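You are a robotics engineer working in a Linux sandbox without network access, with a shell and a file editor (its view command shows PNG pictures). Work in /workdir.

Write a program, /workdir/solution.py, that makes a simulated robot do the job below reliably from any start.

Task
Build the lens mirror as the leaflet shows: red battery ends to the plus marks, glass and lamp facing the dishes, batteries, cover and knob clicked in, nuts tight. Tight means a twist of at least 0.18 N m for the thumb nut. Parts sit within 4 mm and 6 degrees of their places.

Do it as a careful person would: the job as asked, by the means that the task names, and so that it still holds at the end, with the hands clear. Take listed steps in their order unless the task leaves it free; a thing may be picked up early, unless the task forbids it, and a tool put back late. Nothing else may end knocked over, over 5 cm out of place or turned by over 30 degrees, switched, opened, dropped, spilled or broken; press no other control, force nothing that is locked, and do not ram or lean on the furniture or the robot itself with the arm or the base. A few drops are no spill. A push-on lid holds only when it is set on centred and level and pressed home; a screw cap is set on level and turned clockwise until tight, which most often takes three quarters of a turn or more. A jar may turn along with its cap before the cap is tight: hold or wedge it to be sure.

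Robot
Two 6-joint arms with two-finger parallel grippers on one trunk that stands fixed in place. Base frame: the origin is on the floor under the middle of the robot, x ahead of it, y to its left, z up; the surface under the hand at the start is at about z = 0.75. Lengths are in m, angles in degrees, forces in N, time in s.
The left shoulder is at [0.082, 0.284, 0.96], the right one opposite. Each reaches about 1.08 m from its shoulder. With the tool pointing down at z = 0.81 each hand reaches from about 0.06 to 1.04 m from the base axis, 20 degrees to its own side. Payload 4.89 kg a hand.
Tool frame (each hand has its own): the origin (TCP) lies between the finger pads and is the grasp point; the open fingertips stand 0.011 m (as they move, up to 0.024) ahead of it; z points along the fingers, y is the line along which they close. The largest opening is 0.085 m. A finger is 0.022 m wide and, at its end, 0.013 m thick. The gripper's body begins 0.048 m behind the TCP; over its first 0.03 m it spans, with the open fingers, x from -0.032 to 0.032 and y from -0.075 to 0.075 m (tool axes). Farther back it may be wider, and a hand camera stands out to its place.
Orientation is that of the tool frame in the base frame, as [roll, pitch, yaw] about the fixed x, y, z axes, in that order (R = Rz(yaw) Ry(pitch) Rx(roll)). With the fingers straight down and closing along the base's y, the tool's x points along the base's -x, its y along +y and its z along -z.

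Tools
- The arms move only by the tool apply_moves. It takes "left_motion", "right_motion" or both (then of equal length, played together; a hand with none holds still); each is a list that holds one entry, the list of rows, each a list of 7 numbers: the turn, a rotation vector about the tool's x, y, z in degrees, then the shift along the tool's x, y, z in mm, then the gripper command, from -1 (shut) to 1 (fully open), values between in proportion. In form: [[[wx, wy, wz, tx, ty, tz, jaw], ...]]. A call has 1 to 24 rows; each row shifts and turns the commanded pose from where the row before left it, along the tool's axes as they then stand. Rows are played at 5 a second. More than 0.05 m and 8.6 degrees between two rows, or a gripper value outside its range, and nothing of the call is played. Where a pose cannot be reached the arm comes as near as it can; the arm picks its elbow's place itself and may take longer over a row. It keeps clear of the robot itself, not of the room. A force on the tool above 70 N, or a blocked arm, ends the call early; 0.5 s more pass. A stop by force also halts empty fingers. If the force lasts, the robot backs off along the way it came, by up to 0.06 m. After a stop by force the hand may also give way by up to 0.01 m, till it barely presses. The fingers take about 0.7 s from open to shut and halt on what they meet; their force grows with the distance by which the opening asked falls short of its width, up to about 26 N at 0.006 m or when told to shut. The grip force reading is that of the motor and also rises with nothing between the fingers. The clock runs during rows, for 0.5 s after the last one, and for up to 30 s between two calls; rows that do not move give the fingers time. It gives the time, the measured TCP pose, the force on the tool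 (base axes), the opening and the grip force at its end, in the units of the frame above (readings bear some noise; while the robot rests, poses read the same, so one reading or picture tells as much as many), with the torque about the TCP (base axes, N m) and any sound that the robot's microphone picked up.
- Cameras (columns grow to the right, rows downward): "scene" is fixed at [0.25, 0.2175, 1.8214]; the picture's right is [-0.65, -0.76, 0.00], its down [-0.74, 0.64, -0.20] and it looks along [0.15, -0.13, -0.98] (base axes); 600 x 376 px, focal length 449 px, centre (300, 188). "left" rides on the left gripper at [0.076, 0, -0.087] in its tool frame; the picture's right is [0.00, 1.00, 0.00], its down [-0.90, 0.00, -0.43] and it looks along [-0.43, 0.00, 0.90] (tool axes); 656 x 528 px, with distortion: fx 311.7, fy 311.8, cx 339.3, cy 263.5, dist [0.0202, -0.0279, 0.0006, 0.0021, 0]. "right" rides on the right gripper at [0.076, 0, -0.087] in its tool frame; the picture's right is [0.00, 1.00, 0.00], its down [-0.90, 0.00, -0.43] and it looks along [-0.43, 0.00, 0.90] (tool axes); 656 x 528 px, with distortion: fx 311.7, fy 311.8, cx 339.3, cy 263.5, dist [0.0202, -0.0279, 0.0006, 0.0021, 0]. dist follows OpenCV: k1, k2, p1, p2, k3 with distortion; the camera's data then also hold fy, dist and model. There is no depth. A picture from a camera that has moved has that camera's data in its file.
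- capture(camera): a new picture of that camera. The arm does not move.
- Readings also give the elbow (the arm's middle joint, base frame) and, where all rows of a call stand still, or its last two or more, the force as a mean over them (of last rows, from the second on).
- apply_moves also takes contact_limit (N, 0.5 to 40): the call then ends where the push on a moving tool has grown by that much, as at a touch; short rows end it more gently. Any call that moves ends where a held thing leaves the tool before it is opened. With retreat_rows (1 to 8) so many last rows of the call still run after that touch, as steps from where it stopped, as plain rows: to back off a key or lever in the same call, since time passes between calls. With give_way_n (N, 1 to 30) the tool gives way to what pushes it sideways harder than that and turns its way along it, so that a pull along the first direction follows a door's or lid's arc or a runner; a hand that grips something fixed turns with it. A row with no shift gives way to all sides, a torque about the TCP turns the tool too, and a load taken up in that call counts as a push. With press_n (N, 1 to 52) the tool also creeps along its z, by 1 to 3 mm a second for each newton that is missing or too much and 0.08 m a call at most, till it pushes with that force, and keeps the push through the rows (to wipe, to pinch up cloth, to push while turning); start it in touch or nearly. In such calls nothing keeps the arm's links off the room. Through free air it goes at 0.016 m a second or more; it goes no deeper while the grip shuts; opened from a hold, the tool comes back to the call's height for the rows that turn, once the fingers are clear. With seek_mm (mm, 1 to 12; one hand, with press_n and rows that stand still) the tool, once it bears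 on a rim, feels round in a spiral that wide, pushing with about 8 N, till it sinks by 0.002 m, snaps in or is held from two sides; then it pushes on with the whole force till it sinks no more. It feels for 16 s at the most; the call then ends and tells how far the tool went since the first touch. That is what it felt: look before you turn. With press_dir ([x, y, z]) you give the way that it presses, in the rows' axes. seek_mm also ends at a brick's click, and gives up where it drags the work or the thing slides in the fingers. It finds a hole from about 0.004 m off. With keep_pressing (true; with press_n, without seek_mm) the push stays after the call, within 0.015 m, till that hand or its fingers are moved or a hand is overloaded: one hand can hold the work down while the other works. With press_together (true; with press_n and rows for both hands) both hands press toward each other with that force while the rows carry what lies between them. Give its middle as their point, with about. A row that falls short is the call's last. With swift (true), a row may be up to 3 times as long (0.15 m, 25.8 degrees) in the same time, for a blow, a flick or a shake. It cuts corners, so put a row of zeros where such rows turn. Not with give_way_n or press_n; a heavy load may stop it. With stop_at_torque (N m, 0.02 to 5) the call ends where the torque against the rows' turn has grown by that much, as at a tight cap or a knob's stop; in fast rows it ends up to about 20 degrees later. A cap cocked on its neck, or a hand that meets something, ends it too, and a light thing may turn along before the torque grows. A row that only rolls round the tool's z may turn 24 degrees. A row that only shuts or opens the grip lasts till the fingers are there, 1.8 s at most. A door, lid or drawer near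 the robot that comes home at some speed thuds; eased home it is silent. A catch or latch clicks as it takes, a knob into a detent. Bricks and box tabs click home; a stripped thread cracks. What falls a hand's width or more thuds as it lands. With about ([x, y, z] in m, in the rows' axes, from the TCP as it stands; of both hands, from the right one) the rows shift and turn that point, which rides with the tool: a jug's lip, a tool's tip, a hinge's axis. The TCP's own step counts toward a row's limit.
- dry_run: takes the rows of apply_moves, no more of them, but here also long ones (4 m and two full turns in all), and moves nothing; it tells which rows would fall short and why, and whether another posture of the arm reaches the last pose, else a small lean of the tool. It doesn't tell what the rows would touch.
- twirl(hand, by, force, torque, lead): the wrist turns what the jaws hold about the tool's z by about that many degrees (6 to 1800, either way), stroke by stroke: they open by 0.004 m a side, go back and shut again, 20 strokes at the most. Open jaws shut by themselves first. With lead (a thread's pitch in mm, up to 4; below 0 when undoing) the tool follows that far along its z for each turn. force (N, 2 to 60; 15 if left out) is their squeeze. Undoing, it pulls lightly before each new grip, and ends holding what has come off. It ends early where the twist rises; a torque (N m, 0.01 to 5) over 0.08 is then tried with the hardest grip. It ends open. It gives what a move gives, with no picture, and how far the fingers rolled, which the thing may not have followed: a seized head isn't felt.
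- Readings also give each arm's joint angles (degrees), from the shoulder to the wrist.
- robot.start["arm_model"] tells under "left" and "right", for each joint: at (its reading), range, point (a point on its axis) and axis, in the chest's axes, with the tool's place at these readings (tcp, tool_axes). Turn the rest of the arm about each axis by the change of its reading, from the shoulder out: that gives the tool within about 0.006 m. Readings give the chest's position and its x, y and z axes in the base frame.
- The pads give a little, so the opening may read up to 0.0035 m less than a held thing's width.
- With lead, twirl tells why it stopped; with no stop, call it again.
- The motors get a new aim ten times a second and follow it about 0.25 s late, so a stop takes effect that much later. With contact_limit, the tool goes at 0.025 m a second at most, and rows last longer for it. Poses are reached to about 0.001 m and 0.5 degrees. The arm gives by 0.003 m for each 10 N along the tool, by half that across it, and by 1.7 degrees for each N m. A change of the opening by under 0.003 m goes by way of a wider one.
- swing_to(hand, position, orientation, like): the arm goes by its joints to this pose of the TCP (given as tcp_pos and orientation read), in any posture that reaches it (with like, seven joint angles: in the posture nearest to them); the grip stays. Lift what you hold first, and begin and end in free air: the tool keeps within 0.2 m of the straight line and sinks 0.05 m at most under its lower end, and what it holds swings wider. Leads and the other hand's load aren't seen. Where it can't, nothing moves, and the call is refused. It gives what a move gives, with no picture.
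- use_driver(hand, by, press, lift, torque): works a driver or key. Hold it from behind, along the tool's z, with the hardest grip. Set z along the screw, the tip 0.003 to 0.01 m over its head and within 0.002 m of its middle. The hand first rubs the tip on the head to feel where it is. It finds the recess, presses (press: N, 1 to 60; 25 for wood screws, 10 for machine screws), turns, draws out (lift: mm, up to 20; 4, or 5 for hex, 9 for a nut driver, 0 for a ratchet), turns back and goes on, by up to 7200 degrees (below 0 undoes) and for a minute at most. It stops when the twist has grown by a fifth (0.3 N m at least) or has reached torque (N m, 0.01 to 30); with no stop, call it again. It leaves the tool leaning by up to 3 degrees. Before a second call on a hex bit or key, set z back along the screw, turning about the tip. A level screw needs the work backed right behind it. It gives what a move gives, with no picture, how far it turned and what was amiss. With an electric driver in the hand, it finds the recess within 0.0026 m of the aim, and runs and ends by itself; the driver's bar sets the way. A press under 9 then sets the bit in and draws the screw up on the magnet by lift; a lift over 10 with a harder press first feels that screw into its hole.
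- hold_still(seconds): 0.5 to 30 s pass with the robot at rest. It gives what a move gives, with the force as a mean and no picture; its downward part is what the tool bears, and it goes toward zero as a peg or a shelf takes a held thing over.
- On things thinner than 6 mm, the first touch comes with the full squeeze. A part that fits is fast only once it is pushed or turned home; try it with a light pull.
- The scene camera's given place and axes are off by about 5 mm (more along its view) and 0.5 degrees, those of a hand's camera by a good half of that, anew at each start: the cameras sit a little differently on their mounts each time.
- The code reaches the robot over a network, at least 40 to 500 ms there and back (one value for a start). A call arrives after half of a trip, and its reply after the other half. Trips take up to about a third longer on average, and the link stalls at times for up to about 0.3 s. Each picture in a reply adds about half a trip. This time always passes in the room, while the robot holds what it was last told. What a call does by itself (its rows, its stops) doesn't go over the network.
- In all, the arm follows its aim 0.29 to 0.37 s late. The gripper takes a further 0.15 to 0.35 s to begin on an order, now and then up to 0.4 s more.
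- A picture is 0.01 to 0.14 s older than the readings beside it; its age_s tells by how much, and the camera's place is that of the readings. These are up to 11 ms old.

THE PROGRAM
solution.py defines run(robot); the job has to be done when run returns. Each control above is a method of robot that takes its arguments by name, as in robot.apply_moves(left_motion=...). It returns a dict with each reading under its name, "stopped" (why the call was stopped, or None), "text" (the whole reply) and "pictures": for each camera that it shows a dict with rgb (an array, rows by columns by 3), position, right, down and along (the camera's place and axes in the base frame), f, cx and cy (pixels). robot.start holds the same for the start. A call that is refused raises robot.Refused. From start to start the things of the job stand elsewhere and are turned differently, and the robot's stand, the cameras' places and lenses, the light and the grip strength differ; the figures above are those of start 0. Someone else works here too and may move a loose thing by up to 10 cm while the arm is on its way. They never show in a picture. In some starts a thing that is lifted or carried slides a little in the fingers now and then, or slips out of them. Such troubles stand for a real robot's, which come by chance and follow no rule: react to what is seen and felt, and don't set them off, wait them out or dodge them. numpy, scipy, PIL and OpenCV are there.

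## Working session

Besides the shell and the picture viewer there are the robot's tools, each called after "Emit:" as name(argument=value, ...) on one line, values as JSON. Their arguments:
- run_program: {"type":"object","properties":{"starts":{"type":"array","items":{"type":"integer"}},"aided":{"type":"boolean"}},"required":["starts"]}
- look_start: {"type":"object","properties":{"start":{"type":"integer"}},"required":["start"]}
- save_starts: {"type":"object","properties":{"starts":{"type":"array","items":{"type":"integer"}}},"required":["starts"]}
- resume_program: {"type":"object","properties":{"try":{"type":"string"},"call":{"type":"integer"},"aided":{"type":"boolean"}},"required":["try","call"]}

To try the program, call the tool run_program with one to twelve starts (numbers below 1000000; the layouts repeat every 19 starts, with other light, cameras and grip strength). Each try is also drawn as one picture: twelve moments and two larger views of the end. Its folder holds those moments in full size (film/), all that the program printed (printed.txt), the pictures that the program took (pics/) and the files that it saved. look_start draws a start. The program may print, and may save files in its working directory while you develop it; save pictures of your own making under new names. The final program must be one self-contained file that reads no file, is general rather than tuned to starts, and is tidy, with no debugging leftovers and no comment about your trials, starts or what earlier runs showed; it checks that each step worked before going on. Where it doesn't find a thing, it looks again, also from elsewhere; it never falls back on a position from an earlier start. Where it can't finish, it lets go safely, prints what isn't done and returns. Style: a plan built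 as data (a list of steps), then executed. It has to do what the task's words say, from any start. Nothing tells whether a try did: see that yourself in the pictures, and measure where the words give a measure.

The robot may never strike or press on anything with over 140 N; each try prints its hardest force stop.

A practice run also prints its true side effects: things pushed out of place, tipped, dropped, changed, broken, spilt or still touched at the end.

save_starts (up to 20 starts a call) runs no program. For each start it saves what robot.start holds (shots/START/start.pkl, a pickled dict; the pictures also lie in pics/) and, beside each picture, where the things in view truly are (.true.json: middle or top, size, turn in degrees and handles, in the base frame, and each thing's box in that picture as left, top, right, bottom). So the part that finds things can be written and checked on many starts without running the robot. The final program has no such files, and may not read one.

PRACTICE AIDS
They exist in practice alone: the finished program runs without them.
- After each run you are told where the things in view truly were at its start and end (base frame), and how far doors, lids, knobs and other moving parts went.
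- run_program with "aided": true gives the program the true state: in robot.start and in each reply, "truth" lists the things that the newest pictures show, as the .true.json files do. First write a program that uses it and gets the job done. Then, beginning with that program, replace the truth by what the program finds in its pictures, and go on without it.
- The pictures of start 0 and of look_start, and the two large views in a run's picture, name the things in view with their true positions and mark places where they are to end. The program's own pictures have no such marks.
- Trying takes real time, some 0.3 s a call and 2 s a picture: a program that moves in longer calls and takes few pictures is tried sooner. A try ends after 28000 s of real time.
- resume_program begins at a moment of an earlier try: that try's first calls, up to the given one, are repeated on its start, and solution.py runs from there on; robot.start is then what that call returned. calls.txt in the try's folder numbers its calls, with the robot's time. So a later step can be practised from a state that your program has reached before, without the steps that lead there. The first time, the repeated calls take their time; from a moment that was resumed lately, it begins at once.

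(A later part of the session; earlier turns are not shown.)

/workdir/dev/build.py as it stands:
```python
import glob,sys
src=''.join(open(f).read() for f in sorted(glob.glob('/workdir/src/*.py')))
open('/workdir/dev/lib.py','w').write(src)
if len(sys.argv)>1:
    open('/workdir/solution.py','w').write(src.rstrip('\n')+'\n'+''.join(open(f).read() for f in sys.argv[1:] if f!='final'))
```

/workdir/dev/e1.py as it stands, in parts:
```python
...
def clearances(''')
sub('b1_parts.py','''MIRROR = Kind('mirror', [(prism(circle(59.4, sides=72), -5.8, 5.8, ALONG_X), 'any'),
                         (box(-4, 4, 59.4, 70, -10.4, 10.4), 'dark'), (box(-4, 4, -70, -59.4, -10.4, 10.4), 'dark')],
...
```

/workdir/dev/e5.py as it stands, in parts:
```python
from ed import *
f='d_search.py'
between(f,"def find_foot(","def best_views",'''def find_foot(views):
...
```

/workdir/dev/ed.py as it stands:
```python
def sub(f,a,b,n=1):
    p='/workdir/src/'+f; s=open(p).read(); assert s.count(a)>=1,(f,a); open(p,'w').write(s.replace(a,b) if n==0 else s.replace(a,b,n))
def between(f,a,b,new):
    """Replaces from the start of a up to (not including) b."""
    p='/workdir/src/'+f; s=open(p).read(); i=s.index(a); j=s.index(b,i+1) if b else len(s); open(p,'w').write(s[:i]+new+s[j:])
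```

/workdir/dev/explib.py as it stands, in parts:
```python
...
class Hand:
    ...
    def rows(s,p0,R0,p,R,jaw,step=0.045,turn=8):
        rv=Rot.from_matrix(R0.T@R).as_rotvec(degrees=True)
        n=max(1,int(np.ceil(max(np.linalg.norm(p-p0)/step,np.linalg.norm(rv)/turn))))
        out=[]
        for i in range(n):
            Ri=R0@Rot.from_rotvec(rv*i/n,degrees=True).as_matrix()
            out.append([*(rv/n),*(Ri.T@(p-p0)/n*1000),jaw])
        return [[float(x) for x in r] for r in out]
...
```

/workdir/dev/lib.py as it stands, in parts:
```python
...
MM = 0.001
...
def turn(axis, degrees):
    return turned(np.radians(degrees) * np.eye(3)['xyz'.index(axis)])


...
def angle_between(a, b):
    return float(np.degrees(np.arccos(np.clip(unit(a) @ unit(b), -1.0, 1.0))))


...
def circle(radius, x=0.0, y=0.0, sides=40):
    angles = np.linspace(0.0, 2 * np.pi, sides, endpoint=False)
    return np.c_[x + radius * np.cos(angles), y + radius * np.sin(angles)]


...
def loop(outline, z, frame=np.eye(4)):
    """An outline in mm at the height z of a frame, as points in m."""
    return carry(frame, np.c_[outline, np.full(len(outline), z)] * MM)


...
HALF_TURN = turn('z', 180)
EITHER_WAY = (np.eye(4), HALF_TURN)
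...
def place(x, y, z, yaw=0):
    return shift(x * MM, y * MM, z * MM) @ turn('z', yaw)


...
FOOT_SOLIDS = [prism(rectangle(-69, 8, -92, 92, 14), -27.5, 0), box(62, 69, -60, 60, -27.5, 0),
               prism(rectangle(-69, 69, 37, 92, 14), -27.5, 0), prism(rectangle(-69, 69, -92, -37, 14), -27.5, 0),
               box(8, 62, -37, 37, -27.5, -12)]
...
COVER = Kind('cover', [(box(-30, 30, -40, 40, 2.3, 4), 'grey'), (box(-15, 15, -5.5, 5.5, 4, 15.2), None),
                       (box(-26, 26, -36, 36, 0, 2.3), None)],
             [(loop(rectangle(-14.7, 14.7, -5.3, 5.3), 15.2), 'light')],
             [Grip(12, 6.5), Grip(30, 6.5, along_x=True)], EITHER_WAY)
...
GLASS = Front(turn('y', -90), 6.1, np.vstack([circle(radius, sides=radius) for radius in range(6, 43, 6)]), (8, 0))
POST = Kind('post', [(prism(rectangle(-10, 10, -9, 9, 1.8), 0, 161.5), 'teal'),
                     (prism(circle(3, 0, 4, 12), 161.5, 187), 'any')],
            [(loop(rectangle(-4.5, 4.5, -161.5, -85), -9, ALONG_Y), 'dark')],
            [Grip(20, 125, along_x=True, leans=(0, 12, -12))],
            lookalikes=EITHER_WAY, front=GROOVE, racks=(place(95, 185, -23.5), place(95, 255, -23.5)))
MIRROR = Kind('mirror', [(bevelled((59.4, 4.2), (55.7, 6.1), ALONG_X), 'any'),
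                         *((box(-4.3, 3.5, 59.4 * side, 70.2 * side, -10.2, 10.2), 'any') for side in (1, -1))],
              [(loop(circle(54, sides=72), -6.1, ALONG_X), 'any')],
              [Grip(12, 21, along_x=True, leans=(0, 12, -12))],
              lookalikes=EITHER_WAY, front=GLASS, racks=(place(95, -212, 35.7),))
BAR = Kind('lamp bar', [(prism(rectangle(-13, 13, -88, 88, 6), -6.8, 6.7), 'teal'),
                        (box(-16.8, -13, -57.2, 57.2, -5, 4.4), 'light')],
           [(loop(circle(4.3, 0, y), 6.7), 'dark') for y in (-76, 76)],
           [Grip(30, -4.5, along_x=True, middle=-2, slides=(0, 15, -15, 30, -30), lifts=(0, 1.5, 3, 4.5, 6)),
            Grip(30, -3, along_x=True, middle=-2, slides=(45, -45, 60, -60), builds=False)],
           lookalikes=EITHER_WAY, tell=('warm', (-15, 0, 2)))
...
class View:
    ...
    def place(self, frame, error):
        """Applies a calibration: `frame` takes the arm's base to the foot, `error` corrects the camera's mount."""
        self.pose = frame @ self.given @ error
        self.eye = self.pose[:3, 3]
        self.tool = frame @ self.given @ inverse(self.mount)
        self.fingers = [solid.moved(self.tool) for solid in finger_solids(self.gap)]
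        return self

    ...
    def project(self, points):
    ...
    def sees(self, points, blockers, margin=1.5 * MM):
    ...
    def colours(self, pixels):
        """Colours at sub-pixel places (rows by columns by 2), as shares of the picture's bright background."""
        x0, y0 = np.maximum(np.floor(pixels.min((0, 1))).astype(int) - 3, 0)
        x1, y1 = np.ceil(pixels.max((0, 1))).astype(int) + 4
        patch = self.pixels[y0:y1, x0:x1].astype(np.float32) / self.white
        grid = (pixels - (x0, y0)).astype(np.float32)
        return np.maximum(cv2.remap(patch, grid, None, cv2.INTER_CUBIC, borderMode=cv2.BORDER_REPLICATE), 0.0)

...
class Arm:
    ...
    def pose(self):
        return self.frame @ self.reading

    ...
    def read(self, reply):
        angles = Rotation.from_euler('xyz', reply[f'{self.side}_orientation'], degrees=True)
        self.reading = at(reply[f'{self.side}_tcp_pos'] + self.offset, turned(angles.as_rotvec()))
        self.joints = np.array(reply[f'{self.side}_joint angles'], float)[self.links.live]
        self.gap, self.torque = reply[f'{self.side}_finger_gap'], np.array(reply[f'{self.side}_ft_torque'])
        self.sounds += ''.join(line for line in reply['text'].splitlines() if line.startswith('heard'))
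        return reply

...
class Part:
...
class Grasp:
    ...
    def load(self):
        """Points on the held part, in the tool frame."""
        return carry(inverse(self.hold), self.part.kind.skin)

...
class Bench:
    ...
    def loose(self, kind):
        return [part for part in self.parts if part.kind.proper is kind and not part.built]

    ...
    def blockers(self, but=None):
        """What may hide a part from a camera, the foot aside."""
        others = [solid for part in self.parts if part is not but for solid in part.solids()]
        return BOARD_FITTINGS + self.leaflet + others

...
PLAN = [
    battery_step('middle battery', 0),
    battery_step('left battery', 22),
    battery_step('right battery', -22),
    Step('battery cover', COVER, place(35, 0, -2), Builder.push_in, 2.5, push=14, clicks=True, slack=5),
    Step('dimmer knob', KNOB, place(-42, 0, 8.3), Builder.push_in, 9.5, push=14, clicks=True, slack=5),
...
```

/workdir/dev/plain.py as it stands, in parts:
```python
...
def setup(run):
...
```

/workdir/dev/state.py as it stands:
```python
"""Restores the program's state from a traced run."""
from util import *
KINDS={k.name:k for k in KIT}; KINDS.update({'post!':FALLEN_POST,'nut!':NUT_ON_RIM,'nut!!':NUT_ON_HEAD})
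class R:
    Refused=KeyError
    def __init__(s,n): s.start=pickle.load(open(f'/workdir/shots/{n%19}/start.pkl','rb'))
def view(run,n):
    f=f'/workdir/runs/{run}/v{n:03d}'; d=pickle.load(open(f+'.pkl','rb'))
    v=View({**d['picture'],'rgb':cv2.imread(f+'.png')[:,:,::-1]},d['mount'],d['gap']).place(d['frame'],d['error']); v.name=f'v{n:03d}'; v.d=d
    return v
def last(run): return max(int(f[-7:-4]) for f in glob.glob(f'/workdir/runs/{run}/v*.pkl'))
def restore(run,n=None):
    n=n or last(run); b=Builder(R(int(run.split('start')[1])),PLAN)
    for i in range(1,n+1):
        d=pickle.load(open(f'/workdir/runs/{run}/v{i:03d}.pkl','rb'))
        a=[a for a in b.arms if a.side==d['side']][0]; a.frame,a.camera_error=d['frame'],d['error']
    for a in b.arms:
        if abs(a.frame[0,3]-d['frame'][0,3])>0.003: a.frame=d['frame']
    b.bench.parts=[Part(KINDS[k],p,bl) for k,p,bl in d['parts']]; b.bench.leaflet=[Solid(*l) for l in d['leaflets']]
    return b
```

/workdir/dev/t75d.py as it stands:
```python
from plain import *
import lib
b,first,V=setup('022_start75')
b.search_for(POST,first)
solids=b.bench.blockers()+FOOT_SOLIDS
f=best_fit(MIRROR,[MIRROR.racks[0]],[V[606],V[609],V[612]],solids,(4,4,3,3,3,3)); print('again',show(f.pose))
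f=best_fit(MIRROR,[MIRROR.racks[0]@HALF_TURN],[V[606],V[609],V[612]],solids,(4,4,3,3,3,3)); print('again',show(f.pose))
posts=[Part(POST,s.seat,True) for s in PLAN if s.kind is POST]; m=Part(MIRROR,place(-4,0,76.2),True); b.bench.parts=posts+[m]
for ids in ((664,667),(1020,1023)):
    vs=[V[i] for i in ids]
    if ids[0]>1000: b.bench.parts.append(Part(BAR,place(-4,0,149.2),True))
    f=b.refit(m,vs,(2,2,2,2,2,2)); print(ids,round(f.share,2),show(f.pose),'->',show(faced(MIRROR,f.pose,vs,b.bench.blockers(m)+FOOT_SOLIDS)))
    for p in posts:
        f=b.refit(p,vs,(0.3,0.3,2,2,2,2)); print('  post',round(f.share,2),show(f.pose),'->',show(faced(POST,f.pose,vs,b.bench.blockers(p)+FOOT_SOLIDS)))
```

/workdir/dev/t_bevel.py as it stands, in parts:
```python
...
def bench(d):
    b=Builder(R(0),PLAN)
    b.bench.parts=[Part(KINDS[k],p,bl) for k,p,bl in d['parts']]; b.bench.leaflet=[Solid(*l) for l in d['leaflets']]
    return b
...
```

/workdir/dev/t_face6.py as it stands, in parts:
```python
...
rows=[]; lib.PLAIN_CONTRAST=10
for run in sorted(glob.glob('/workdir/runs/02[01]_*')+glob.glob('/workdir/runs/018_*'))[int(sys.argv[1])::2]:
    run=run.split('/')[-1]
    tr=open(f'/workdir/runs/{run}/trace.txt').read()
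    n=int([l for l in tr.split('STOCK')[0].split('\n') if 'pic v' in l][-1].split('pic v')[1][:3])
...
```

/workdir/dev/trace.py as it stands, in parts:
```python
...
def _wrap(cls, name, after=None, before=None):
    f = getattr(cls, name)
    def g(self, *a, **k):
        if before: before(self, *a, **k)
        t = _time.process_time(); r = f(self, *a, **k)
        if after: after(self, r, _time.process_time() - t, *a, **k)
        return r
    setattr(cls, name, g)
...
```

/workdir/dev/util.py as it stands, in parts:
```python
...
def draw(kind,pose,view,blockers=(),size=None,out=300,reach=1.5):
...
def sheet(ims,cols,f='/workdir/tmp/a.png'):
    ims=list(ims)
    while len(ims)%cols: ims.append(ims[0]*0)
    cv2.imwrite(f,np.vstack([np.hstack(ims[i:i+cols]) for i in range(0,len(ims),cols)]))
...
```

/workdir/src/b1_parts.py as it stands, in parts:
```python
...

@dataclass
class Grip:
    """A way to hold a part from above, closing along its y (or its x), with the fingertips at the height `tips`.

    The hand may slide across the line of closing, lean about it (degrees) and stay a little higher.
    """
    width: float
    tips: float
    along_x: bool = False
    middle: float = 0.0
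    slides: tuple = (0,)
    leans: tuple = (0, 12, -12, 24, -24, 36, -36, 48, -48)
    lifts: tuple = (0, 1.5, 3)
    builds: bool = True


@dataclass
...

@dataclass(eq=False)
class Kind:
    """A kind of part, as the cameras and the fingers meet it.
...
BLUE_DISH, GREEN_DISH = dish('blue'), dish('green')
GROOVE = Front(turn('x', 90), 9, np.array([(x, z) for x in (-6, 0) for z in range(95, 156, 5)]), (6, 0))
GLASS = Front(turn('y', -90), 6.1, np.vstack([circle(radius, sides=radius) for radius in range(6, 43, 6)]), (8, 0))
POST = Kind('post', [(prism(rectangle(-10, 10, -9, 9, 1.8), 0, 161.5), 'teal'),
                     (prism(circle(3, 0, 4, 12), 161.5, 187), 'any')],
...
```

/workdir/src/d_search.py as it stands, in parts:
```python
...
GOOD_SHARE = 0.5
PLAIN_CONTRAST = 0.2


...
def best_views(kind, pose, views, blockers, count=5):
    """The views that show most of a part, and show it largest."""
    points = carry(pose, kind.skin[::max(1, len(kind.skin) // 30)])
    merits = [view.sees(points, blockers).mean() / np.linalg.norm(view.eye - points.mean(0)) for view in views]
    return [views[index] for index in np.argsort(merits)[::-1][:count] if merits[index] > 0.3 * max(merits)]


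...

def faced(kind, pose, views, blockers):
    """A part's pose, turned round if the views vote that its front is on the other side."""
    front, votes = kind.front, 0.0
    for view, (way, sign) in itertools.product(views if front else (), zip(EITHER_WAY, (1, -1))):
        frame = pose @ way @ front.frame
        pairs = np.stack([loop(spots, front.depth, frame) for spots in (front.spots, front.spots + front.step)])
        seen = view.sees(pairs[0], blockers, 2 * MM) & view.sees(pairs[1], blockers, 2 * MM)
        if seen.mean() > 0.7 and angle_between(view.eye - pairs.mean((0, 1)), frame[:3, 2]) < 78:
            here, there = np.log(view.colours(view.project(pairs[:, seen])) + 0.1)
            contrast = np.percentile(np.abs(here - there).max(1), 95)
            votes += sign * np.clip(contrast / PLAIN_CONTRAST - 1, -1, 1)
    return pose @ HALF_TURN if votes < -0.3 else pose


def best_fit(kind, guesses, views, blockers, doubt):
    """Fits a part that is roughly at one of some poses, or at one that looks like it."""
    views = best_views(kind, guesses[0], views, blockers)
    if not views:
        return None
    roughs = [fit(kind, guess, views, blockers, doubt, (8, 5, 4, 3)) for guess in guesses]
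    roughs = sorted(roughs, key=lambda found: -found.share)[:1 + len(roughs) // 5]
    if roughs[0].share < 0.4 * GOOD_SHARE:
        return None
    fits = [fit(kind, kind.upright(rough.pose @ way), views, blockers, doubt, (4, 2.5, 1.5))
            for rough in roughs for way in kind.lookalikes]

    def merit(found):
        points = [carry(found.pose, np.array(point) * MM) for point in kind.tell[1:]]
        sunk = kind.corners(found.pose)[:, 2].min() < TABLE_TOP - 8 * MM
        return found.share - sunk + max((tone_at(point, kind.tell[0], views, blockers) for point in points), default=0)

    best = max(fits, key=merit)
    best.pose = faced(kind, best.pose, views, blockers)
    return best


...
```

```bash
cd /workdir/dev; cat > t23.py <<'E'
from state import *
import lib
ims=[]
def con(kind,pose,v,solids):
    out=[]
    front=kind.front
    for way,sign in zip(EITHER_WAY,(1,-1)):
        frame=pose@way@front.frame
        pairs=np.stack([loop(s,front.depth,frame) for s in (front.spots,front.spots+front.step)])
        seen=v.sees(pairs[0],solids,2*MM)&v.sees(pairs[1],solids,2*MM); a=angle_between(v.eye-pairs.mean((0,1)),frame[:3,2])
        if a<90 and seen.any():
            h,t=np.log(v.colours(v.project(pairs[:,seen]))+0.1); c=np.log(v.colours(v.project(pairs[:1,seen]))[0]+0.1)
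            out.append((sign,round(seen.mean(),2),round(a),np.round(np.percentile(np.abs(h-t).max(1),[50,90,95,99]),2).tolist()))
    return out
if __name__=='__main__':
  for run in ('023_start75','023_start3','023_start10'):
    N=last(run); V=[view(run,i) for i in range(1,N+1)]
    ms=[i for i,v in enumerate(V) if v.d['step']=='mirror']
    for idx,n in ((ms[-2:],ms[-1]+2),((N-2,N-1),N)):
        b=restore(run,n); m=[p for p in b.bench.parts if p.kind is MIRROR][0]
        for i in idx:
            print(run,V[i].name,con(MIRROR,m.pose,V[i],b.bench.blockers(m)+FOOT_SOLIDS)); ims.append(draw(MIRROR,m.pose,V[i],out=400,size=90))
  sheet(ims,4)
E
python t23.py; grep -v "^\[[0-9 ]*\]    \." ../runs/023_start10/trace.txt | sed -n '/STEP left post/,/STEP mirror/p' | cut -c1-220 | head -90
```

```text
023_start75 v042 []
023_start75 v043 [(-1, np.float64(1.0), 65, [0.02, 0.08, 0.11, 0.17])]
023_start75 v049 [(-1, np.float64(0.98), 68, [0.02, 0.1, 0.2, 0.32])]
023_start75 v050 []
023_start3 v042 [(1, np.float64(0.93), 90, [0.02, 0.06, 0.09, 0.1])]
023_start3 v043 [(-1, np.float64(1.0), 66, [0.02, 0.16, 0.26, 0.47])]
023_start3 v049 [(-1, np.float64(1.0), 67, [0.02, 0.18, 0.29, 0.42])]
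023_start3 v050 []
023_start10 v083 []
023_start10 v084 [(-1, np.float64(1.0), 65, [0.02, 0.11, 0.16, 0.27])]
023_start10 v090 [(1, np.float64(0.85), 65, [0.01, 0.03, 0.03, 0.04])]
023_start10 v091 []
[147 332] STEP left post
[147 332]  placed ['right post']
[152 346]  GRASP left True part [95.2,254.9,-23.9] [-0.0,-0.1,-179.8] hold [0.0,0.0,148.9] [180.0,0.0,90.0] 0.032 0.7
[153 346]    pic v029 left drift 0.72
[153 346]   FIT post ['v029'] 2 [150] [116] 0.77 [94.7,255.7,-24.5] [-0.1,0.0,179.9] moved [-0.5,0.8,-0.6] [0.1,-0.1,-0.3] est-true [0.1, 0.9, -0.5] tilt 0 yaw -90.0
[159 359]  LIFTED post
[163 369]    pic v030 left drift 0.29
[163 369]   FIT post ['v030'] 1.5 [183] [119] 0.65 [-6.1,71.6,42.6] [0.3,0.7,-0.1] moved [-0.7,-0.0,0.0] [0.3,0.4,-0.1] est-true [0.5, -0.5, -1.4] tilt 1 yaw 90.0
[163 369]   HELD 0.65 [183] [-6.1,71.6,42.6] [0.3,0.7,-0.1] 0.7 est-true [0.5, -0.5, -1.4] tilt 1 yaw 90.0
[163 369]   HOLD slid 1.1 [-0.4,0.9,148.7] [179.6,0.3,90.1] frame [523.0,-21.8,784.1] [-0.0,0.0,0.1]
[166 375]    pic v031 left drift 0.17
[166 375]   FIT post ['v031'] 1.5 [183] [121] 0.66 [-3.4,71.9,3.1] [0.1,-0.2,-0.1] moved [-0.0,0.8,-0.1] [0.3,-0.0,-0.0] est-true [0.7, 0.2, -0.9] tilt 1 yaw 90.0
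[166 375]   HELD 0.77 [182] [-3.4,74.2,6.2] [3.3,-0.2,-0.1] 5.9 est-true [0.6, -2.8, 2.1] tilt 1 yaw 90.0
[166 375]   HOLD slid 9.1 [-0.2,6.9,145.4] [179.7,3.8,90.1] frame [523.2,-21.8,784.1] [-0.0,0.0,0.1]
[172 390]    pic v032 left drift 0.16
[172 390]   FIT post ['v032'] 1.5 [183] [148] 0.81 [-3.6,70.5,2.5] [-0.4,-0.3,0.4] moved [0.1,-1.8,-0.0] [-0.5,-0.1,-0.0] est-true [0.3, -3.5, 1.5] tilt 4 yaw 90.0
[172 390]   HELD 0.81 [183] [-3.6,70.5,2.5] [-0.4,-0.3,0.4] 0.7 est-true [0.3, -3.5, 1.5] tilt 4 yaw 90.0
[172 390]   HOLD slid 1.8 [-0.1,7.4,145.5] [179.7,3.3,90.1] frame [523.3,-21.6,784.1] [-0.0,0.0,0.2]
[178 403]   height 21.81
[179 420]   height 21.36
[179 420]   height 21.36
[182 423]    pic v033 left drift 0.43
[182 423]   FIT post ['v033'] 1.5 [181] [139] 0.77 [-4.1,70.3,3.0] [-0.3,0.2,0.1] moved [0.1,-1.3,-0.1] [-0.3,-0.0,0.0] est-true [0.7, -3.8, 1.0] tilt 5 yaw 91.0
[182 423]   HELD 0.77 [181] [-4.1,70.3,3.0] [-0.3,0.2,0.1] 0.8 est-true [0.7, -3.8, 1.0] tilt 5 yaw 91.0
[182 423]   HOLD slid 1.3 [-0.2,7.8,145.7] [179.8,2.9,90.1] frame [523.6,-22.0,784.1] [-0.0,0.0,0.1]
[187 432]    pic v034 left drift 0.2
[187 432]   FIT post ['v034'] 1.5 [178] [140] 0.79 [-4.7,69.6,2.6] [-0.6,0.2,0.1] moved [-0.0,-2.4,0.1] [-0.8,0.0,0.0] est-true [0.0, -5.0, 1.5] tilt 4 yaw 90.0
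[187 432]   HELD 0.79 [178] [-4.7,69.6,2.6] [-0.6,0.2,0.1] 0.7 est-true [0.0, -5.0, 1.5] tilt 4 yaw 90.0
[187 432]   HOLD slid 2.4 [-0.2,8.2,145.7] [179.7,2.2,90.1] frame [523.4,-21.9,784.1] [-0.0,0.0,0.2]
[191 438]    pic v035 left drift 0.31
[191 438]   FIT post ['v035'] 1.5 [180] [142] 0.79 [-4.4,72.9,3.1] [0.4,0.1,0.1] moved [0.0,1.2,-0.2] [0.5,-0.0,-0.0] est-true [0.2, -4.4, 1.1] tilt 4 yaw 90.0
[191 438]   HELD 0.79 [180] [-4.4,72.9,3.1] [0.4,0.1,0.1] 0.7 est-true [0.2, -4.4, 1.1] tilt 4 yaw 90.0
[191 438]   HOLD slid 1.3 [-0.2,8.2,145.8] [179.8,2.6,90.1] frame [523.2,-22.1,784.1] [-0.0,0.0,0.1]
[197 451]   height 21.08
[198 468]   height 20.42
[198 468]   height 20.42
[204 476]    pic v036 left drift 0.37
[204 476]   FIT post ['v036'] 1.5 [178] [125] 0.7 [-3.8,68.7,3.7] [-1.2,-0.2,-0.0] moved [0.5,-2.8,0.1] [-1.0,-0.3,-0.0] est-true [1.3, -5.0, 0.7] tilt 5 yaw 90.0
[204 476]   HELD 0.78 [159] [-3.8,72.8,-5.2] [0.6,-0.2,0.0] 0.7 est-true [1.4, -3.8, -8.2] tilt 5 yaw 90.0
[204 476]   HOLD slid 9.0 [-0.1,9.0,154.5] [-180.0,3.4,90.1] frame [523.4,-22.2,784.1] [-0.0,0.0,0.2]
[210 486]    pic v037 left drift 0.39
[210 486]   FIT post ['v037'] 1.5 [168] [118] 0.7 [-3.4,71.6,3.0] [0.1,-0.2,0.0] moved [0.1,-0.0,0.1] [-0.1,-0.0,0.0] est-true [0.7, -4.1, -8.0] tilt 6 yaw 90.0
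[210 486]   HELD 0.7 [168] [-3.4,71.6,3.0] [0.1,-0.2,0.0] 0.6 est-true [0.7, -4.1, -8.0] tilt 6 yaw 90.0
[210 486]   HOLD slid 0.2 [-0.1,8.9,154.4] [-180.0,3.4,90.1] frame [523.6,-22.1,784.1] [-0.0,0.0,0.1]
[215 498]   height 14.12
[217 502]   height 11.34
[218 519]   height 10.94
[218 519]   height 10.94
[224 528]    pic v038 left drift 0.42
[224 528]   FIT post ['v038'] 1.5 [168] [127] 0.76 [-2.8,72.0,3.0] [0.2,-0.3,-0.1] moved [0.1,-0.2,0.1] [0.2,-0.1,0.0] est-true [1.0, -4.9, -8.0] tilt 5 yaw 90.0
[224 528]   HELD 0.76 [168] [-2.8,72.0,3.0] [0.2,-0.3,-0.1] 0.7 est-true [1.0, -4.9, -8.0] tilt 5 yaw 90.0
[224 528]   HOLD slid 0.9 [-0.1,9.7,154.3] [-179.9,3.6,90.1] frame [523.5,-22.1,784.1] [-0.0,0.0,0.2]
[228 536] TROUBLE <run_path>.Trouble: the post does not go in
[231 540]    pic v039 left drift 0.41
[231 540]   FIT post ['v039'] 1.5 [173] [124] 0.72 [93.7,188.4,44.8] [1.0,-0.3,0.3] moved [-0.0,1.3,0.0] [0.5,0.0,0.0] est-true [0.7, -4.8, -8.2] tilt 5 yaw 91.0
[231 540]   HELD 0.8 [169] [93.7,185.1,45.7] [-0.8,-0.3,0.3] 0.8 est-true [0.7, -5.2, -7.4] tilt 5 yaw 91.0
[231 540]   HOLD slid 2.3 [-0.0,8.3,153.6] [-179.9,2.3,90.1] frame [523.5,-22.1,784.1] [-0.0,0.0,0.2]
[237 552]    pic v040 left drift 0.38
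[237 552]   FIT post ['v040'] 1.5 [172] [132] 0.77 [95.3,186.3,4.3] [0.5,-0.2,-0.2] moved [-0.2,1.8,-0.0] [0.7,0.1,0.0] est-true [0.4, -4.0, -7.7] tilt 4 yaw 90.0
[237 552]   HELD 0.77 [172] [95.3,186.3,4.3] [0.5,-0.2,-0.2] 0.5 est-true [0.4, -4.0, -7.7] tilt 4 yaw 90.0
[237 552]   HOLD slid 1.8 [-0.1,8.5,153.5] [-180.0,3.1,90.0] frame [523.5,-22.1,784.1] [-0.0,0.0,0.2]
[242 560]    pic v041 left drift 0.66
[242 560]   FIT post ['v041'] 1.5 [170] [126] 0.74 [94.4,185.4,3.9] [0.6,0.3,0.3] moved [0.2,1.3,-0.1] [0.6,-0.0,0.0] est-true [1.4, -4.1, -7.1] tilt 5 yaw 91.0
[242 560]   HELD 0.74 [170] [94.4,185.4,3.9] [0.6,0.3,0.3] 0.7 est-true [1.4, -4.1, -7.1] tilt 5 yaw 91.0
[242 560]   HOLD slid 1.4 [-0.1,8.7,153.5] [-179.9,3.6,90.0] frame [523.5,-22.1,784.1] [-0.0,0.0,0.2]
[244 566]   height 13.44
[251 595]    pic v042 left drift 0.35
[254 601]    pic v043 left drift 0.42
[254 601]   FIT post ['v042', 'v043'] 0.3 [102, 106] [21, 7] 0.13 [96.2,185.4,-11.0] [0.1,-1.1,0.8] moved [-0.0,0.0,0.1] [0.2,-0.8,0.3] est-true [-0.2, -87.3, 75.0] tilt 90 yaw -99.0
[254 601] STEP left post
[257 606]    pic v044 left drift 0.51
[260 613]    pic v045 left drift 0.4
[263 620]    pic v046 left drift 0.29
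[263 620]   FIT mirror ['v044', 'v045', 'v046'] 2 [0, 67, 0] [0, 36, 0] 0.54 [95.2,-211.9,36.1] [0.2,0.5,-179.5] moved [0.2,0.2,-0.1] [-0.4,-0.3,0.8] est-true [0.6, 0.5, 0.6] tilt 0 yaw -90.0
[263 620]   FIT lamp bar ['v044', 'v045', 'v046'] 2 [0, 5, 0] [0, 5, 0] 0.2 [-37.0,-217.3,-21.1] [-0.5,2.5,-166.3] moved [-0.3,-0.1,0.1] [0.4,0.1,0.4] est-true [0.3, 0.6, -0.6] tilt 0 yaw 103.0
[263 620]   FIT blue dish ['v044', 'v045', 'v046'] 2 [0, 51, 68] [0, 42, 62] 0.87 [153.2,-122.1,-22.0] [-0.1,11.8,-4.5] moved [-0.3,-0.3,0.0] [-0.0,-0.2,0.1] est-true [-0.4, 0.3, 0.4] tilt 11 yaw 130.0
[263 620]   FIT green dish ['v044', 'v045', 'v046'] 2 [0, 0, 0] [0, 0, 0] 0.0 [-126.6,-238.2,-21.5] [0.8,-15.3,0.0] moved [0.0,0.0,0.0] [-0.0,0.0,0.0] est-true [0.9, 0.2, -0.1] tilt 14 yaw 36.0
[263 620]   FIT battery ['v044', 'v045', 'v046'] 2 [84, 43, 30] [79, 43, 28] 0.96 [186.1,67.1,-26.6] [0.0,0.1,123.9] moved [-0.3,-0.4,0.2] [-0.3,-0.2,-0.3] est-true [0.5, -0.5, -0.1] tilt 0 yaw 34.0
[263 620]   FIT battery ['v044', 'v045', 'v046'] 2 [45, 56, 57] [45, 56, 55] 0.99 [46.4,229.4,-20.1] [0.0,1.0,160.9] moved [-0.2,-1.1,-0.1] [-0.1,-0.2,0.3] est-true [0.8, -0.2, 0.4] tilt 11 yaw 71.0
[263 620]   FIT battery ['v044', 'v045', 'v046'] 2 [48, 62, 0] [35, 62, 0] 0.88 [-132.1,265.6,-26.5] [-0.0,-0.2,-88.0] moved [0.1,0.6,0.0] [0.2,0.0,0.3] est-true [0.3, 1.0, -0.0] tilt 34 yaw -178.0
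[263 620]   FIT knob ['v044', 'v045', 'v046'] 2 [0, 0, 0] [0, 0, 0] 0.0 [-141.1,-374.1,-26.2] [0.2,3.6,0.6] moved [0.0,0.0,0.0] [-0.0,0.0,-0.0] est-true [0.3, 0.3, -0.1] tilt 0 yaw -164.0
[263 620]   FIT nut ['v044', 'v045', 'v046'] 2 [36, 38, 0] [35, 37, 0] 0.97 [-150.9,93.0,-26.2] [-2.2,-2.3,0.7] moved [-0.5,0.4,0.2] [0.3,-0.1,0.0] est-true [0.5, 0.4, 0.0] tilt 0 yaw 180.0
[263 620]   FIT nut ['v044', 'v045', 'v046'] 2 [36, 42, 0] [36, 42, 0] 1.0 [-142.6,181.5,-25.9] [-0.6,-3.2,1.5] moved [0.1,0.5,0.4] [0.2,-0.2,0.0] est-true [0.8, 0.9, 0.3] tilt 0 yaw -107.0
[263 620]   FIT cover ['v044', 'v045', 'v046'] 2 [0, 0, 0] [0, 0, 0] 0.0 [-128.2,-66.0,-28.4] [-2.2,-9.4,14.8] moved [0.0,0.0,0.0] [0.0,0.0,0.0] est-true [0.9, 0.3, -0.4] tilt 8 yaw -76.0
[263 620] STOCK 3 12
[263 620]      mirror [95.0,-212.1,36.2] [-0.2,0.2,179.7] est-true [0.4, 0.3, 0.7] tilt 0 yaw -90.0
[263 620]      lamp bar [-36.7,-217.1,-21.2] [-0.1,2.5,-166.7] est-true [0.5, 0.7, -0.6] tilt 0 yaw 103.0
[263 620]      blue dish [153.2,-122.1,-22.0] [-0.1,11.8,-4.5] est-true [-0.4, 0.3, 0.4] tilt 11 yaw 130.0
[263 620]      green dish [-126.6,-238.2,-21.5] [0.8,-15.3,0.0] est-true [0.9, 0.2, -0.1] tilt 14 yaw 36.0
[263 620]      battery [186.1,67.1,-26.6] [0.0,0.1,123.9] est-true [0.5, -0.5, -0.1] tilt 0 yaw 34.0
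```

View /workdir/tmp/a.png

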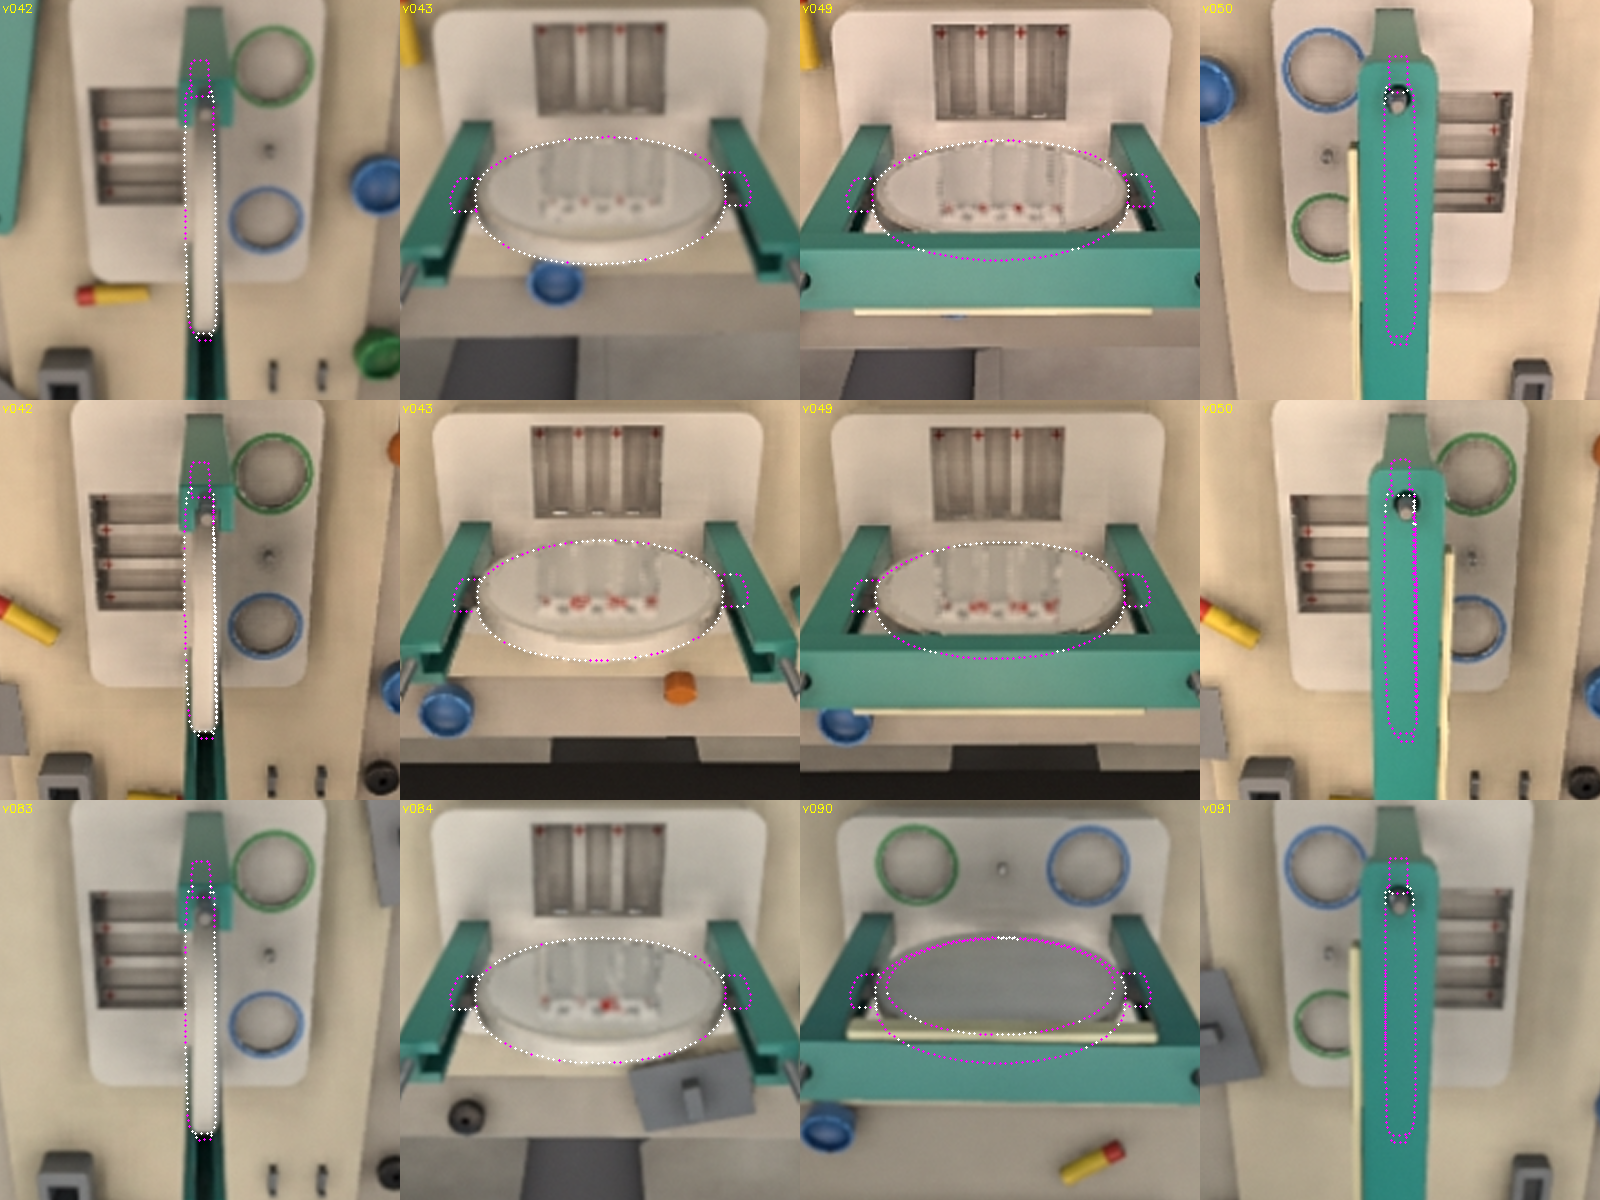

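```bash
cd /workdir/dev; cat > t_face7.py <<'E'
import state,plain
from util import *
D=sum((pickle.load(open(f'/workdir/tmp/faces{i}.pkl','rb')) for i in (0,1)),[])
for run in ('023_start75','023_start3','023_start10'):
    N=state.last(run); V=[state.view(run,i) for i in range(1,N+1)]
    ms=[i for i,v in enumerate(V) if v.d['step']=='mirror']
    for idx,n in ((ms[-2:],ms[-1]+2),((N-2,N-1),N)):
        b=state.restore(run,n); m=[p for p in b.bench.parts if p.kind is MIRROR][0]
        D.append((run,'bay',m.pose@HALF_TURN,[V[i] for i in idx],b.bench.blockers(m)+FOOT_SOLIDS))
b,first,V=plain.setup('022_start75'); posts=[Part(POST,s.seat,True) for s in PLAN if s.kind is POST]
D.append(('75','cover',place(-5.5,1.2,76.9,180),[V[664],V[667]],sum((p.solids() for p in posts),[])))
D.append(('75','cover',place(-5.8,-.4,75.8,180),[V[1020],V[1023]],sum((p.solids() for p in posts+[Part(BAR,place(-4,0,149.2))]),[])))
for R,step,pc in ((36,(8,0),95),(36,(10,0),95),(36,(12,0),95),(30,(14,0),95),(36,(10,0),98),(30,(12,0),95),(30,(12,6),95)):
  spots=np.vstack([circle(r,sides=int(1.5*r)) for r in range(R,3,-4)]); rows=[]
  for run,w,pose,vs,solids in D:
    for v in vs:
      for way,sign in zip(EITHER_WAY,(1,-1)):
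        frame=pose@way@GLASS.frame
        P=np.stack([loop(spots+k*np.array(step),6.1,frame) for k in(-1,0,1)])
        if angle_between(v.eye-P.mean((0,1)),frame[:3,2])>=78: continue
        s=np.all([v.sees(p,solids,2*MM) for p in P],0)
        if s.mean()<0.7: continue
        c=np.log(v.colours(v.project(P[:,s]))+0.1)
        rows.append(('rack' if w in('first','later','again') else w,sign,np.percentile(np.abs(c[0]+c[2]-2*c[1]).max(1),pc)))
  print(R,step,pc)
  for w in ('rack','seat','end','bay','cover'):
    for s in (1,-1):
        x=[r[2] for r in rows if r[0]==w and r[1]==s]
        if x: print('   ',w,'front' if s>0 else 'back ',len(x),np.round(np.percentile(x,[0,5,25,50,75,95,100]),2))
E
python t_face7.py
```

```text
36 (8, 0) 95
    rack front 107 [0.1  0.13 0.24 0.3  0.4  1.17 1.67]
    rack back  51 [0.06 0.07 0.08 0.1  0.11 0.14 0.17]
    seat back  23 [0.03 0.03 0.03 0.04 0.04 0.04 0.04]
    end front 13 [0.59 0.61 0.67 0.8  0.93 1.02 1.07]
    end back  11 [0.03 0.03 0.03 0.04 0.04 0.04 0.04]
    bay front 5 [0.18 0.19 0.24 0.28 0.31 0.42 0.45]
    bay back  1 [0.05 0.05 0.05 0.05 0.05 0.05 0.05]
    cover front 1 [0.32 0.32 0.32 0.32 0.32 0.32 0.32]
    cover back  1 [0.04 0.04 0.04 0.04 0.04 0.04 0.04]
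36 (10, 0) 95
    rack front 107 [0.14 0.18 0.3  0.37 0.52 1.38 1.85]
    rack back  51 [0.1  0.11 0.13 0.14 0.16 0.2  0.22]
    seat back  23 [0.04 0.04 0.04 0.05 0.05 0.05 0.05]
    end front 13 [0.79 0.82 0.92 1.01 1.11 1.21 1.26]
    end back  11 [0.04 0.04 0.04 0.04 0.05 0.05 0.05]
    bay front 5 [0.19 0.21 0.26 0.32 0.33 0.43 0.46]
    bay back  1 [0.05 0.05 0.05 0.05 0.05 0.05 0.05]
    cover front 1 [0.44 0.44 0.44 0.44 0.44 0.44 0.44]
    cover back  1 [0.05 0.05 0.05 0.05 0.05 0.05 0.05]
36 (12, 0) 95
    rack front 105 [0.17 0.21 0.37 0.43 0.56 1.34 1.88]
    rack back  51 [0.14 0.16 0.17 0.19 0.22 0.24 0.28]
    seat back  23 [0.04 0.05 0.05 0.06 0.06 0.06 0.06]
    end front 13 [0.97 1.02 1.11 1.2  1.33 1.39 1.4 ]
    end back  11 [0.04 0.05 0.05 0.05 0.05 0.06 0.06]
    bay front 5 [0.2  0.21 0.25 0.32 0.38 0.42 0.44]
    bay back  1 [0.05 0.05 0.05 0.05 0.05 0.05 0.05]
    cover front 1 [0.52 0.52 0.52 0.52 0.52 0.52 0.52]
    cover back  1 [0.05 0.05 0.05 0.05 0.05 0.05 0.05]
30 (14, 0) 95
    rack front 107 [0.2  0.25 0.36 0.46 0.6  1.61 2.24]
    rack back  51 [0.11 0.12 0.15 0.19 0.21 0.24 0.26]
    seat back  23 [0.05 0.06 0.06 0.06 0.07 0.07 0.07]
    end front 13 [1.17 1.19 1.24 1.42 1.53 1.67 1.7 ]
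    end back  11 [0.05 0.05 0.06 0.06 0.06 0.07 0.07]
    bay front 5 [0.19 0.21 0.27 0.34 0.34 0.48 0.51]
    bay back  1 [0.05 0.05 0.05 0.05 0.05 0.05 0.05]
    cover front 1 [0.66 0.66 0.66 0.66 0.66 0.66 0.66]
    cover back  1 [0.06 0.06 0.06 0.06 0.06 0.06 0.06]
36 (10, 0) 98
    rack front 107 [0.15 0.2  0.37 0.45 0.64 1.62 2.52]
    rack back  51 [0.12 0.13 0.16 0.17 0.2  0.26 0.32]
    seat back  23 [0.04 0.04 0.05 0.05 0.06 0.06 0.06]
    end front 13 [0.95 0.96 1.05 1.2  1.32 1.44 1.44]
    end back  11 [0.04 0.04 0.05 0.05 0.06 0.06 0.06]
    bay front 5 [0.24 0.27 0.36 0.4  0.56 0.68 0.71]
    bay back  1 [0.06 0.06 0.06 0.06 0.06 0.06 0.06]
    cover front 1 [0.59 0.59 0.59 0.59 0.59 0.59 0.59]
    cover back  1 [0.05 0.05 0.05 0.05 0.05 0.05 0.05]
30 (12, 0) 95
    rack front 107 [0.16 0.2  0.33 0.41 0.53 1.52 2.32]
    rack back  51 [0.06 0.08 0.1  0.13 0.16 0.19 0.2 ]
    seat back  23 [0.04 0.05 0.05 0.05 0.06 0.06 0.06]
    end front 13 [0.96 0.99 1.12 1.28 1.35 1.5  1.59]
    end back  11 [0.04 0.04 0.05 0.05 0.05 0.06 0.06]
    bay front 5 [0.17 0.18 0.25 0.3  0.31 0.43 0.46]
    bay back  1 [0.06 0.06 0.06 0.06 0.06 0.06 0.06]
    cover front 1 [0.59 0.59 0.59 0.59 0.59 0.59 0.59]
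    cover back  1 [0.05 0.05 0.05 0.05 0.05 0.05 0.05]
30 (12, 6) 95
    rack front 107 [0.17 0.21 0.32 0.4  0.56 1.43 2.14]
    rack back  50 [0.07 0.07 0.11 0.14 0.16 0.19 0.2 ]
    seat back  23 [0.05 0.05 0.05 0.06 0.06 0.06 0.07]
    end front 13 [1.08 1.1  1.4  1.65 1.83 1.96 1.98]
    end back  11 [0.04 0.05 0.05 0.05 0.06 0.07 0.08]
    bay front 5 [0.21 0.22 0.27 0.31 0.36 0.4  0.41]
    bay back  1 [0.06 0.06 0.06 0.06 0.06 0.06 0.06]
    cover front 1 [0.73 0.73 0.73 0.73 0.73 0.73 0.73]
    cover back  1 [0.07 0.07 0.07 0.07 0.07 0.07 0.07]
```

```bash
cd /workdir/dev; python - <<'E'
from ed import *
between('b1_parts.py','''@dataclass
class Front:''','''@dataclass(eq=False)
class Kind:''','''@dataclass
class Front:
    """A face of a part that shows a pattern, while the opposite one is plain.

    frame, depth: a frame whose z axis points out of the face, and how far along that axis it lies.
    spots: places on it, each of which is compared with those a step before and behind it along x.
    contrast: how much the spots differ from these where the face might be either.
    """
    frame: np.ndarray
    depth: float
    spots: np.ndarray
    step: float
    contrast: float


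''')
between('b1_parts.py','GROOVE = ','POST = Kind(','''GROOVE = Front(turn('x', 90), 9, np.array([(0, z) for z in range(95, 156, 3)]), 6.5, 0.7)
GLASS = Front(turn('y', -90), 6.1, np.vstack([circle(r, sides=3 * r // 2) for r in range(6, 31, 4)]), 12, 0.17)
''')
between('d_search.py','def faced(','def best_fit(','''def faced(kind, pose, views, blockers):
    """A part's pose, turned round if the views vote that its front is on the other side."""
    front, votes = kind.front, 0.0
    for view, (way, sign) in itertools.product(views if front else (), zip(EITHER_WAY, (1, -1))):
        frame = pose @ way @ front.frame
        rows = np.stack([loop(front.spots + (steps * front.step, 0), front.depth, frame) for steps in (-1, 0, 1)])
        seen = np.all([view.sees(row, blockers, 2 * MM) for row in rows], 0)
        if seen.mean() > 0.7 and angle_between(view.eye - rows.mean((0, 1)), frame[:3, 2]) < 78:
            before, here, behind = np.log(view.colours(view.project(rows[:, seen])) + 0.1)
            contrast = np.percentile(np.abs(before + behind - 2 * here).max(1), 95)
            votes += sign * min(contrast / front.contrast - 1, 1)
    return pose @ HALF_TURN if votes < -0.3 else pose


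''')
sub('d_search.py','PLAIN_CONTRAST = 0.2\n','')
E
python build.py; cat > t_face8.py <<'E'
import state,lib,inspect as I
from util import *
exec(I.getsource(lib.faced).replace('def faced','def votes_').replace('return pose @ HALF_TURN if votes < -0.3 else pose','return votes'))
if sys.argv[1]=='0':
  D=sum((pickle.load(open(f'/workdir/tmp/faces{i}.pkl','rb')) for i in (0,1)),[])
  for w in ('first','again','seat','end'):
    print('mirror',w,np.round(sorted(votes_(MIRROR,pose,best_views(MIRROR,pose,vs,solids),solids) for run,ww,pose,vs,solids in D if ww==w),1))
  print('single',np.round(sorted(x for run,ww,pose,vs,solids in D for v in vs for x in [votes_(MIRROR,pose,[v],solids)] if x)[:20],2))
F,S,one=[],[],[]
for run in sorted(glob.glob('/workdir/runs/02[01]_*')+glob.glob('/workdir/runs/018_*'))[int(sys.argv[1])::2]:
    run=run.split('/')[-1]
    tr=open(f'/workdir/runs/{run}/trace.txt').read()
    n=int([l for l in tr.split('STOCK')[0].split('\n') if 'pic v' in l][-1].split('pic v')[1][:3])
    N=state.last(run); V=[state.view(run,i) for i in range(1,N+1)]; C={}
    for v in V[n:]: C.setdefault(v.d['side'],(v.d['frame'],v.d['error']))
    for v in V[:n]: v.place(*C[v.d['side']])
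    b=state.restore(run,n+1)
    for p in b.bench.loose(POST):
        s=b.bench.blockers(p)+FOOT_SOLIDS; F.append(votes_(POST,p.pose,best_views(POST,p.pose,V[:n],s),s))
    for step in ('right post','left post','mirror','lamp bar'):
        ms=[i for i,v in enumerate(V) if v.d['step']==step]
        if not ms or ms[-1]+1>=N: continue
        b=state.restore(run,ms[-1]+2)
        for p in b.bench.parts:
            if p.kind is POST and p.built and step!='lamp bar':
                s=b.bench.blockers(p)+FOOT_SOLIDS; x=votes_(POST,p.pose,V[ms[-1]-1:ms[-1]+1],s)
                S.append(x)
                if x<0.3 and step[:4]==('righ' if p.pose[1,3]<0 else 'left'): one.append((run,step,round(x,2)))
print('post first',np.round(sorted(F),1)); print('post built',np.round(sorted(S),1)); print(one)
E
(OMP_NUM_THREADS=1 python t_face8.py 0 > ../tmp/o1.txt & OMP_NUM_THREADS=1 python t_face8.py 1 > ../tmp/o2.txt; wait); cat ../tmp/o1.txt ../tmp/o2.txt; python t75d.py
```

```text
mirror first [0.4 0.9 1.1 1.2 1.3 1.5 1.5 1.6 1.6 1.7 1.7 1.8 1.9 1.9 2.  2.  2.  2.  2.  2.  2.  2.  2.1 2.1 2.1 2.1 2.1 2.2 2.2 2.2 2.3 2.3 2.3 2.5 2.6 3. ]
mirror again [1.]
mirror seat [0.6 0.6 0.7 0.7 0.7 0.7 0.7 0.7 0.7 0.7 0.7 0.7 0.7 0.7 0.7 0.7 0.7 0.7 0.7 0.7 0.7 0.7 0.7]
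mirror end [0.6 0.7 0.7 0.7 0.7 0.7 0.7 0.7 0.7 0.7 1.  1.  1.  1.  1.  1.  1.  1.  1.  1.  1.  1.  1.7]
single [-0.18 -0.15 -0.1  -0.09 -0.05 -0.04 -0.03 -0.01 -0.    0.    0.01  0.02  0.05  0.05  0.07  0.08  0.08  0.09  0.09  0.09]
post first [0.  0.8 0.9 0.9 0.9 0.9 0.9 0.9 0.9 0.9 0.9 1.5 1.6 1.7 1.7 1.8 1.8 1.8 1.9 1.9 1.9 1.9 1.9 1.9 1.9 1.9 1.9 1.9 1.9 1.9 1.9 1.9 1.9 2.7 2.8 2.8]
post built [0.  0.  0.  0.  0.  0.  0.  0.8 0.9 0.9 0.9 0.9 0.9 0.9 0.9 0.9 0.9 0.9 0.9 0.9 0.9 0.9 0.9 0.9 0.9 0.9 1.  1.  1.  1.  1.  1.  1.  1.  1.  1.  1.  1.  1.  1.  1.  1.  1.  1.  1.  1.  1.  1.  1.
 1.  1.  1.  1.  1.  1.  1.  1.  1.  1.  1.  1.  1.  1.  1.  1.  1.  1.  1.  1.  1.  1.  1.  1.  1.  1.  1.  1.  1.  1.  1.  1.  1.  1.  1.  1.  1.9 2.  2. ]
[('018_start37', 'right post', 0.0)]
post first [0.  0.9 0.9 0.9 0.9 0.9 0.9 0.9 0.9 0.9 1.  1.7 1.7 1.9 1.9 1.9 1.9 1.9 1.9 1.9 1.9 1.9 1.9 1.9 1.9 1.9 1.9 1.9 1.9 1.9 2.4 2.6 2.7 2.7 2.8 2.9]
post built [0.  0.  0.  0.  0.  0.  0.  0.  0.  0.  0.  0.8 0.8 0.9 0.9 0.9 0.9 0.9 0.9 0.9 0.9 0.9 0.9 0.9 0.9 0.9 0.9 0.9 0.9 0.9 0.9 0.9 0.9 1.  1.  1.  1.  1.  1.  1.  1.  1.  1.  1.  1.  1.  1.  1.  1.
 1.  1.  1.  1.  1.  1.  1.  1.  1.  1.  1.  1.  1.  1.  1.  1.  1.  1.  1.  1.  1.  1.  1.  1.  1.  1.  1.  1.  1.  1.  1.  1.  1.  1.  1.  1.  1.  1.9 1.9 2.  2. ]
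[('021_start56', 'right post', 0.0)]
again [94.5, -212.2, 36.2] [0.2, 0.2, 0.1]
again [94.5, -212.2, 36.2] [0.1, 0.2, 0.1]
(664, 667) 0.59 [-5.5, 1.2, 76.9] [0.4, 1.1, -0.1] -> [-5.5, 1.2, 76.9] [-0.4, -1.1, 179.9]
  post 0.58 [-4.0, -72.0, -20.5] [0.1, 0.8, 179.7] -> [-4.0, -72.0, -20.5] [0.1, 0.8, 179.7]
  post 0.61 [-4.0, 72.0, -19.7] [-0.0, -0.2, -0.3] -> [-4.0, 72.0, -19.7] [-0.0, -0.2, -0.3]
(1020, 1023) 0.75 [-5.8, -0.4, 75.8] [0.2, 0.3, -0.4] -> [-5.8, -0.4, 75.8] [-0.2, -0.3, 179.6]
  post 0.74 [-4.0, -72.0, -19.6] [0.5, 1.0, 179.7] -> [-4.0, -72.0, -19.6] [0.5, 1.0, 179.7]
  post 0.79 [-4.0, 72.1, -20.2] [-0.4, -0.1, 0.0] -> [-4.0, 72.1, -20.2] [-0.4, -0.1, 0.0]
```

```bash
cd /workdir/dev; cat > flip.py <<'E'


# ===== development: wrong sides on purpose, short plan =====
PLAN[:] = [s for s in PLAN if s.kind in (POST, MIRROR, COVER)]
def _flip(b, r, dt):
    for p in b.bench.loose(MIRROR): p.pose = p.pose @ HALF_TURN
_wrap(Builder, 'get_bearings', _flip)
E
python build.py trace.py flip.py
```

```text
(no output)
```

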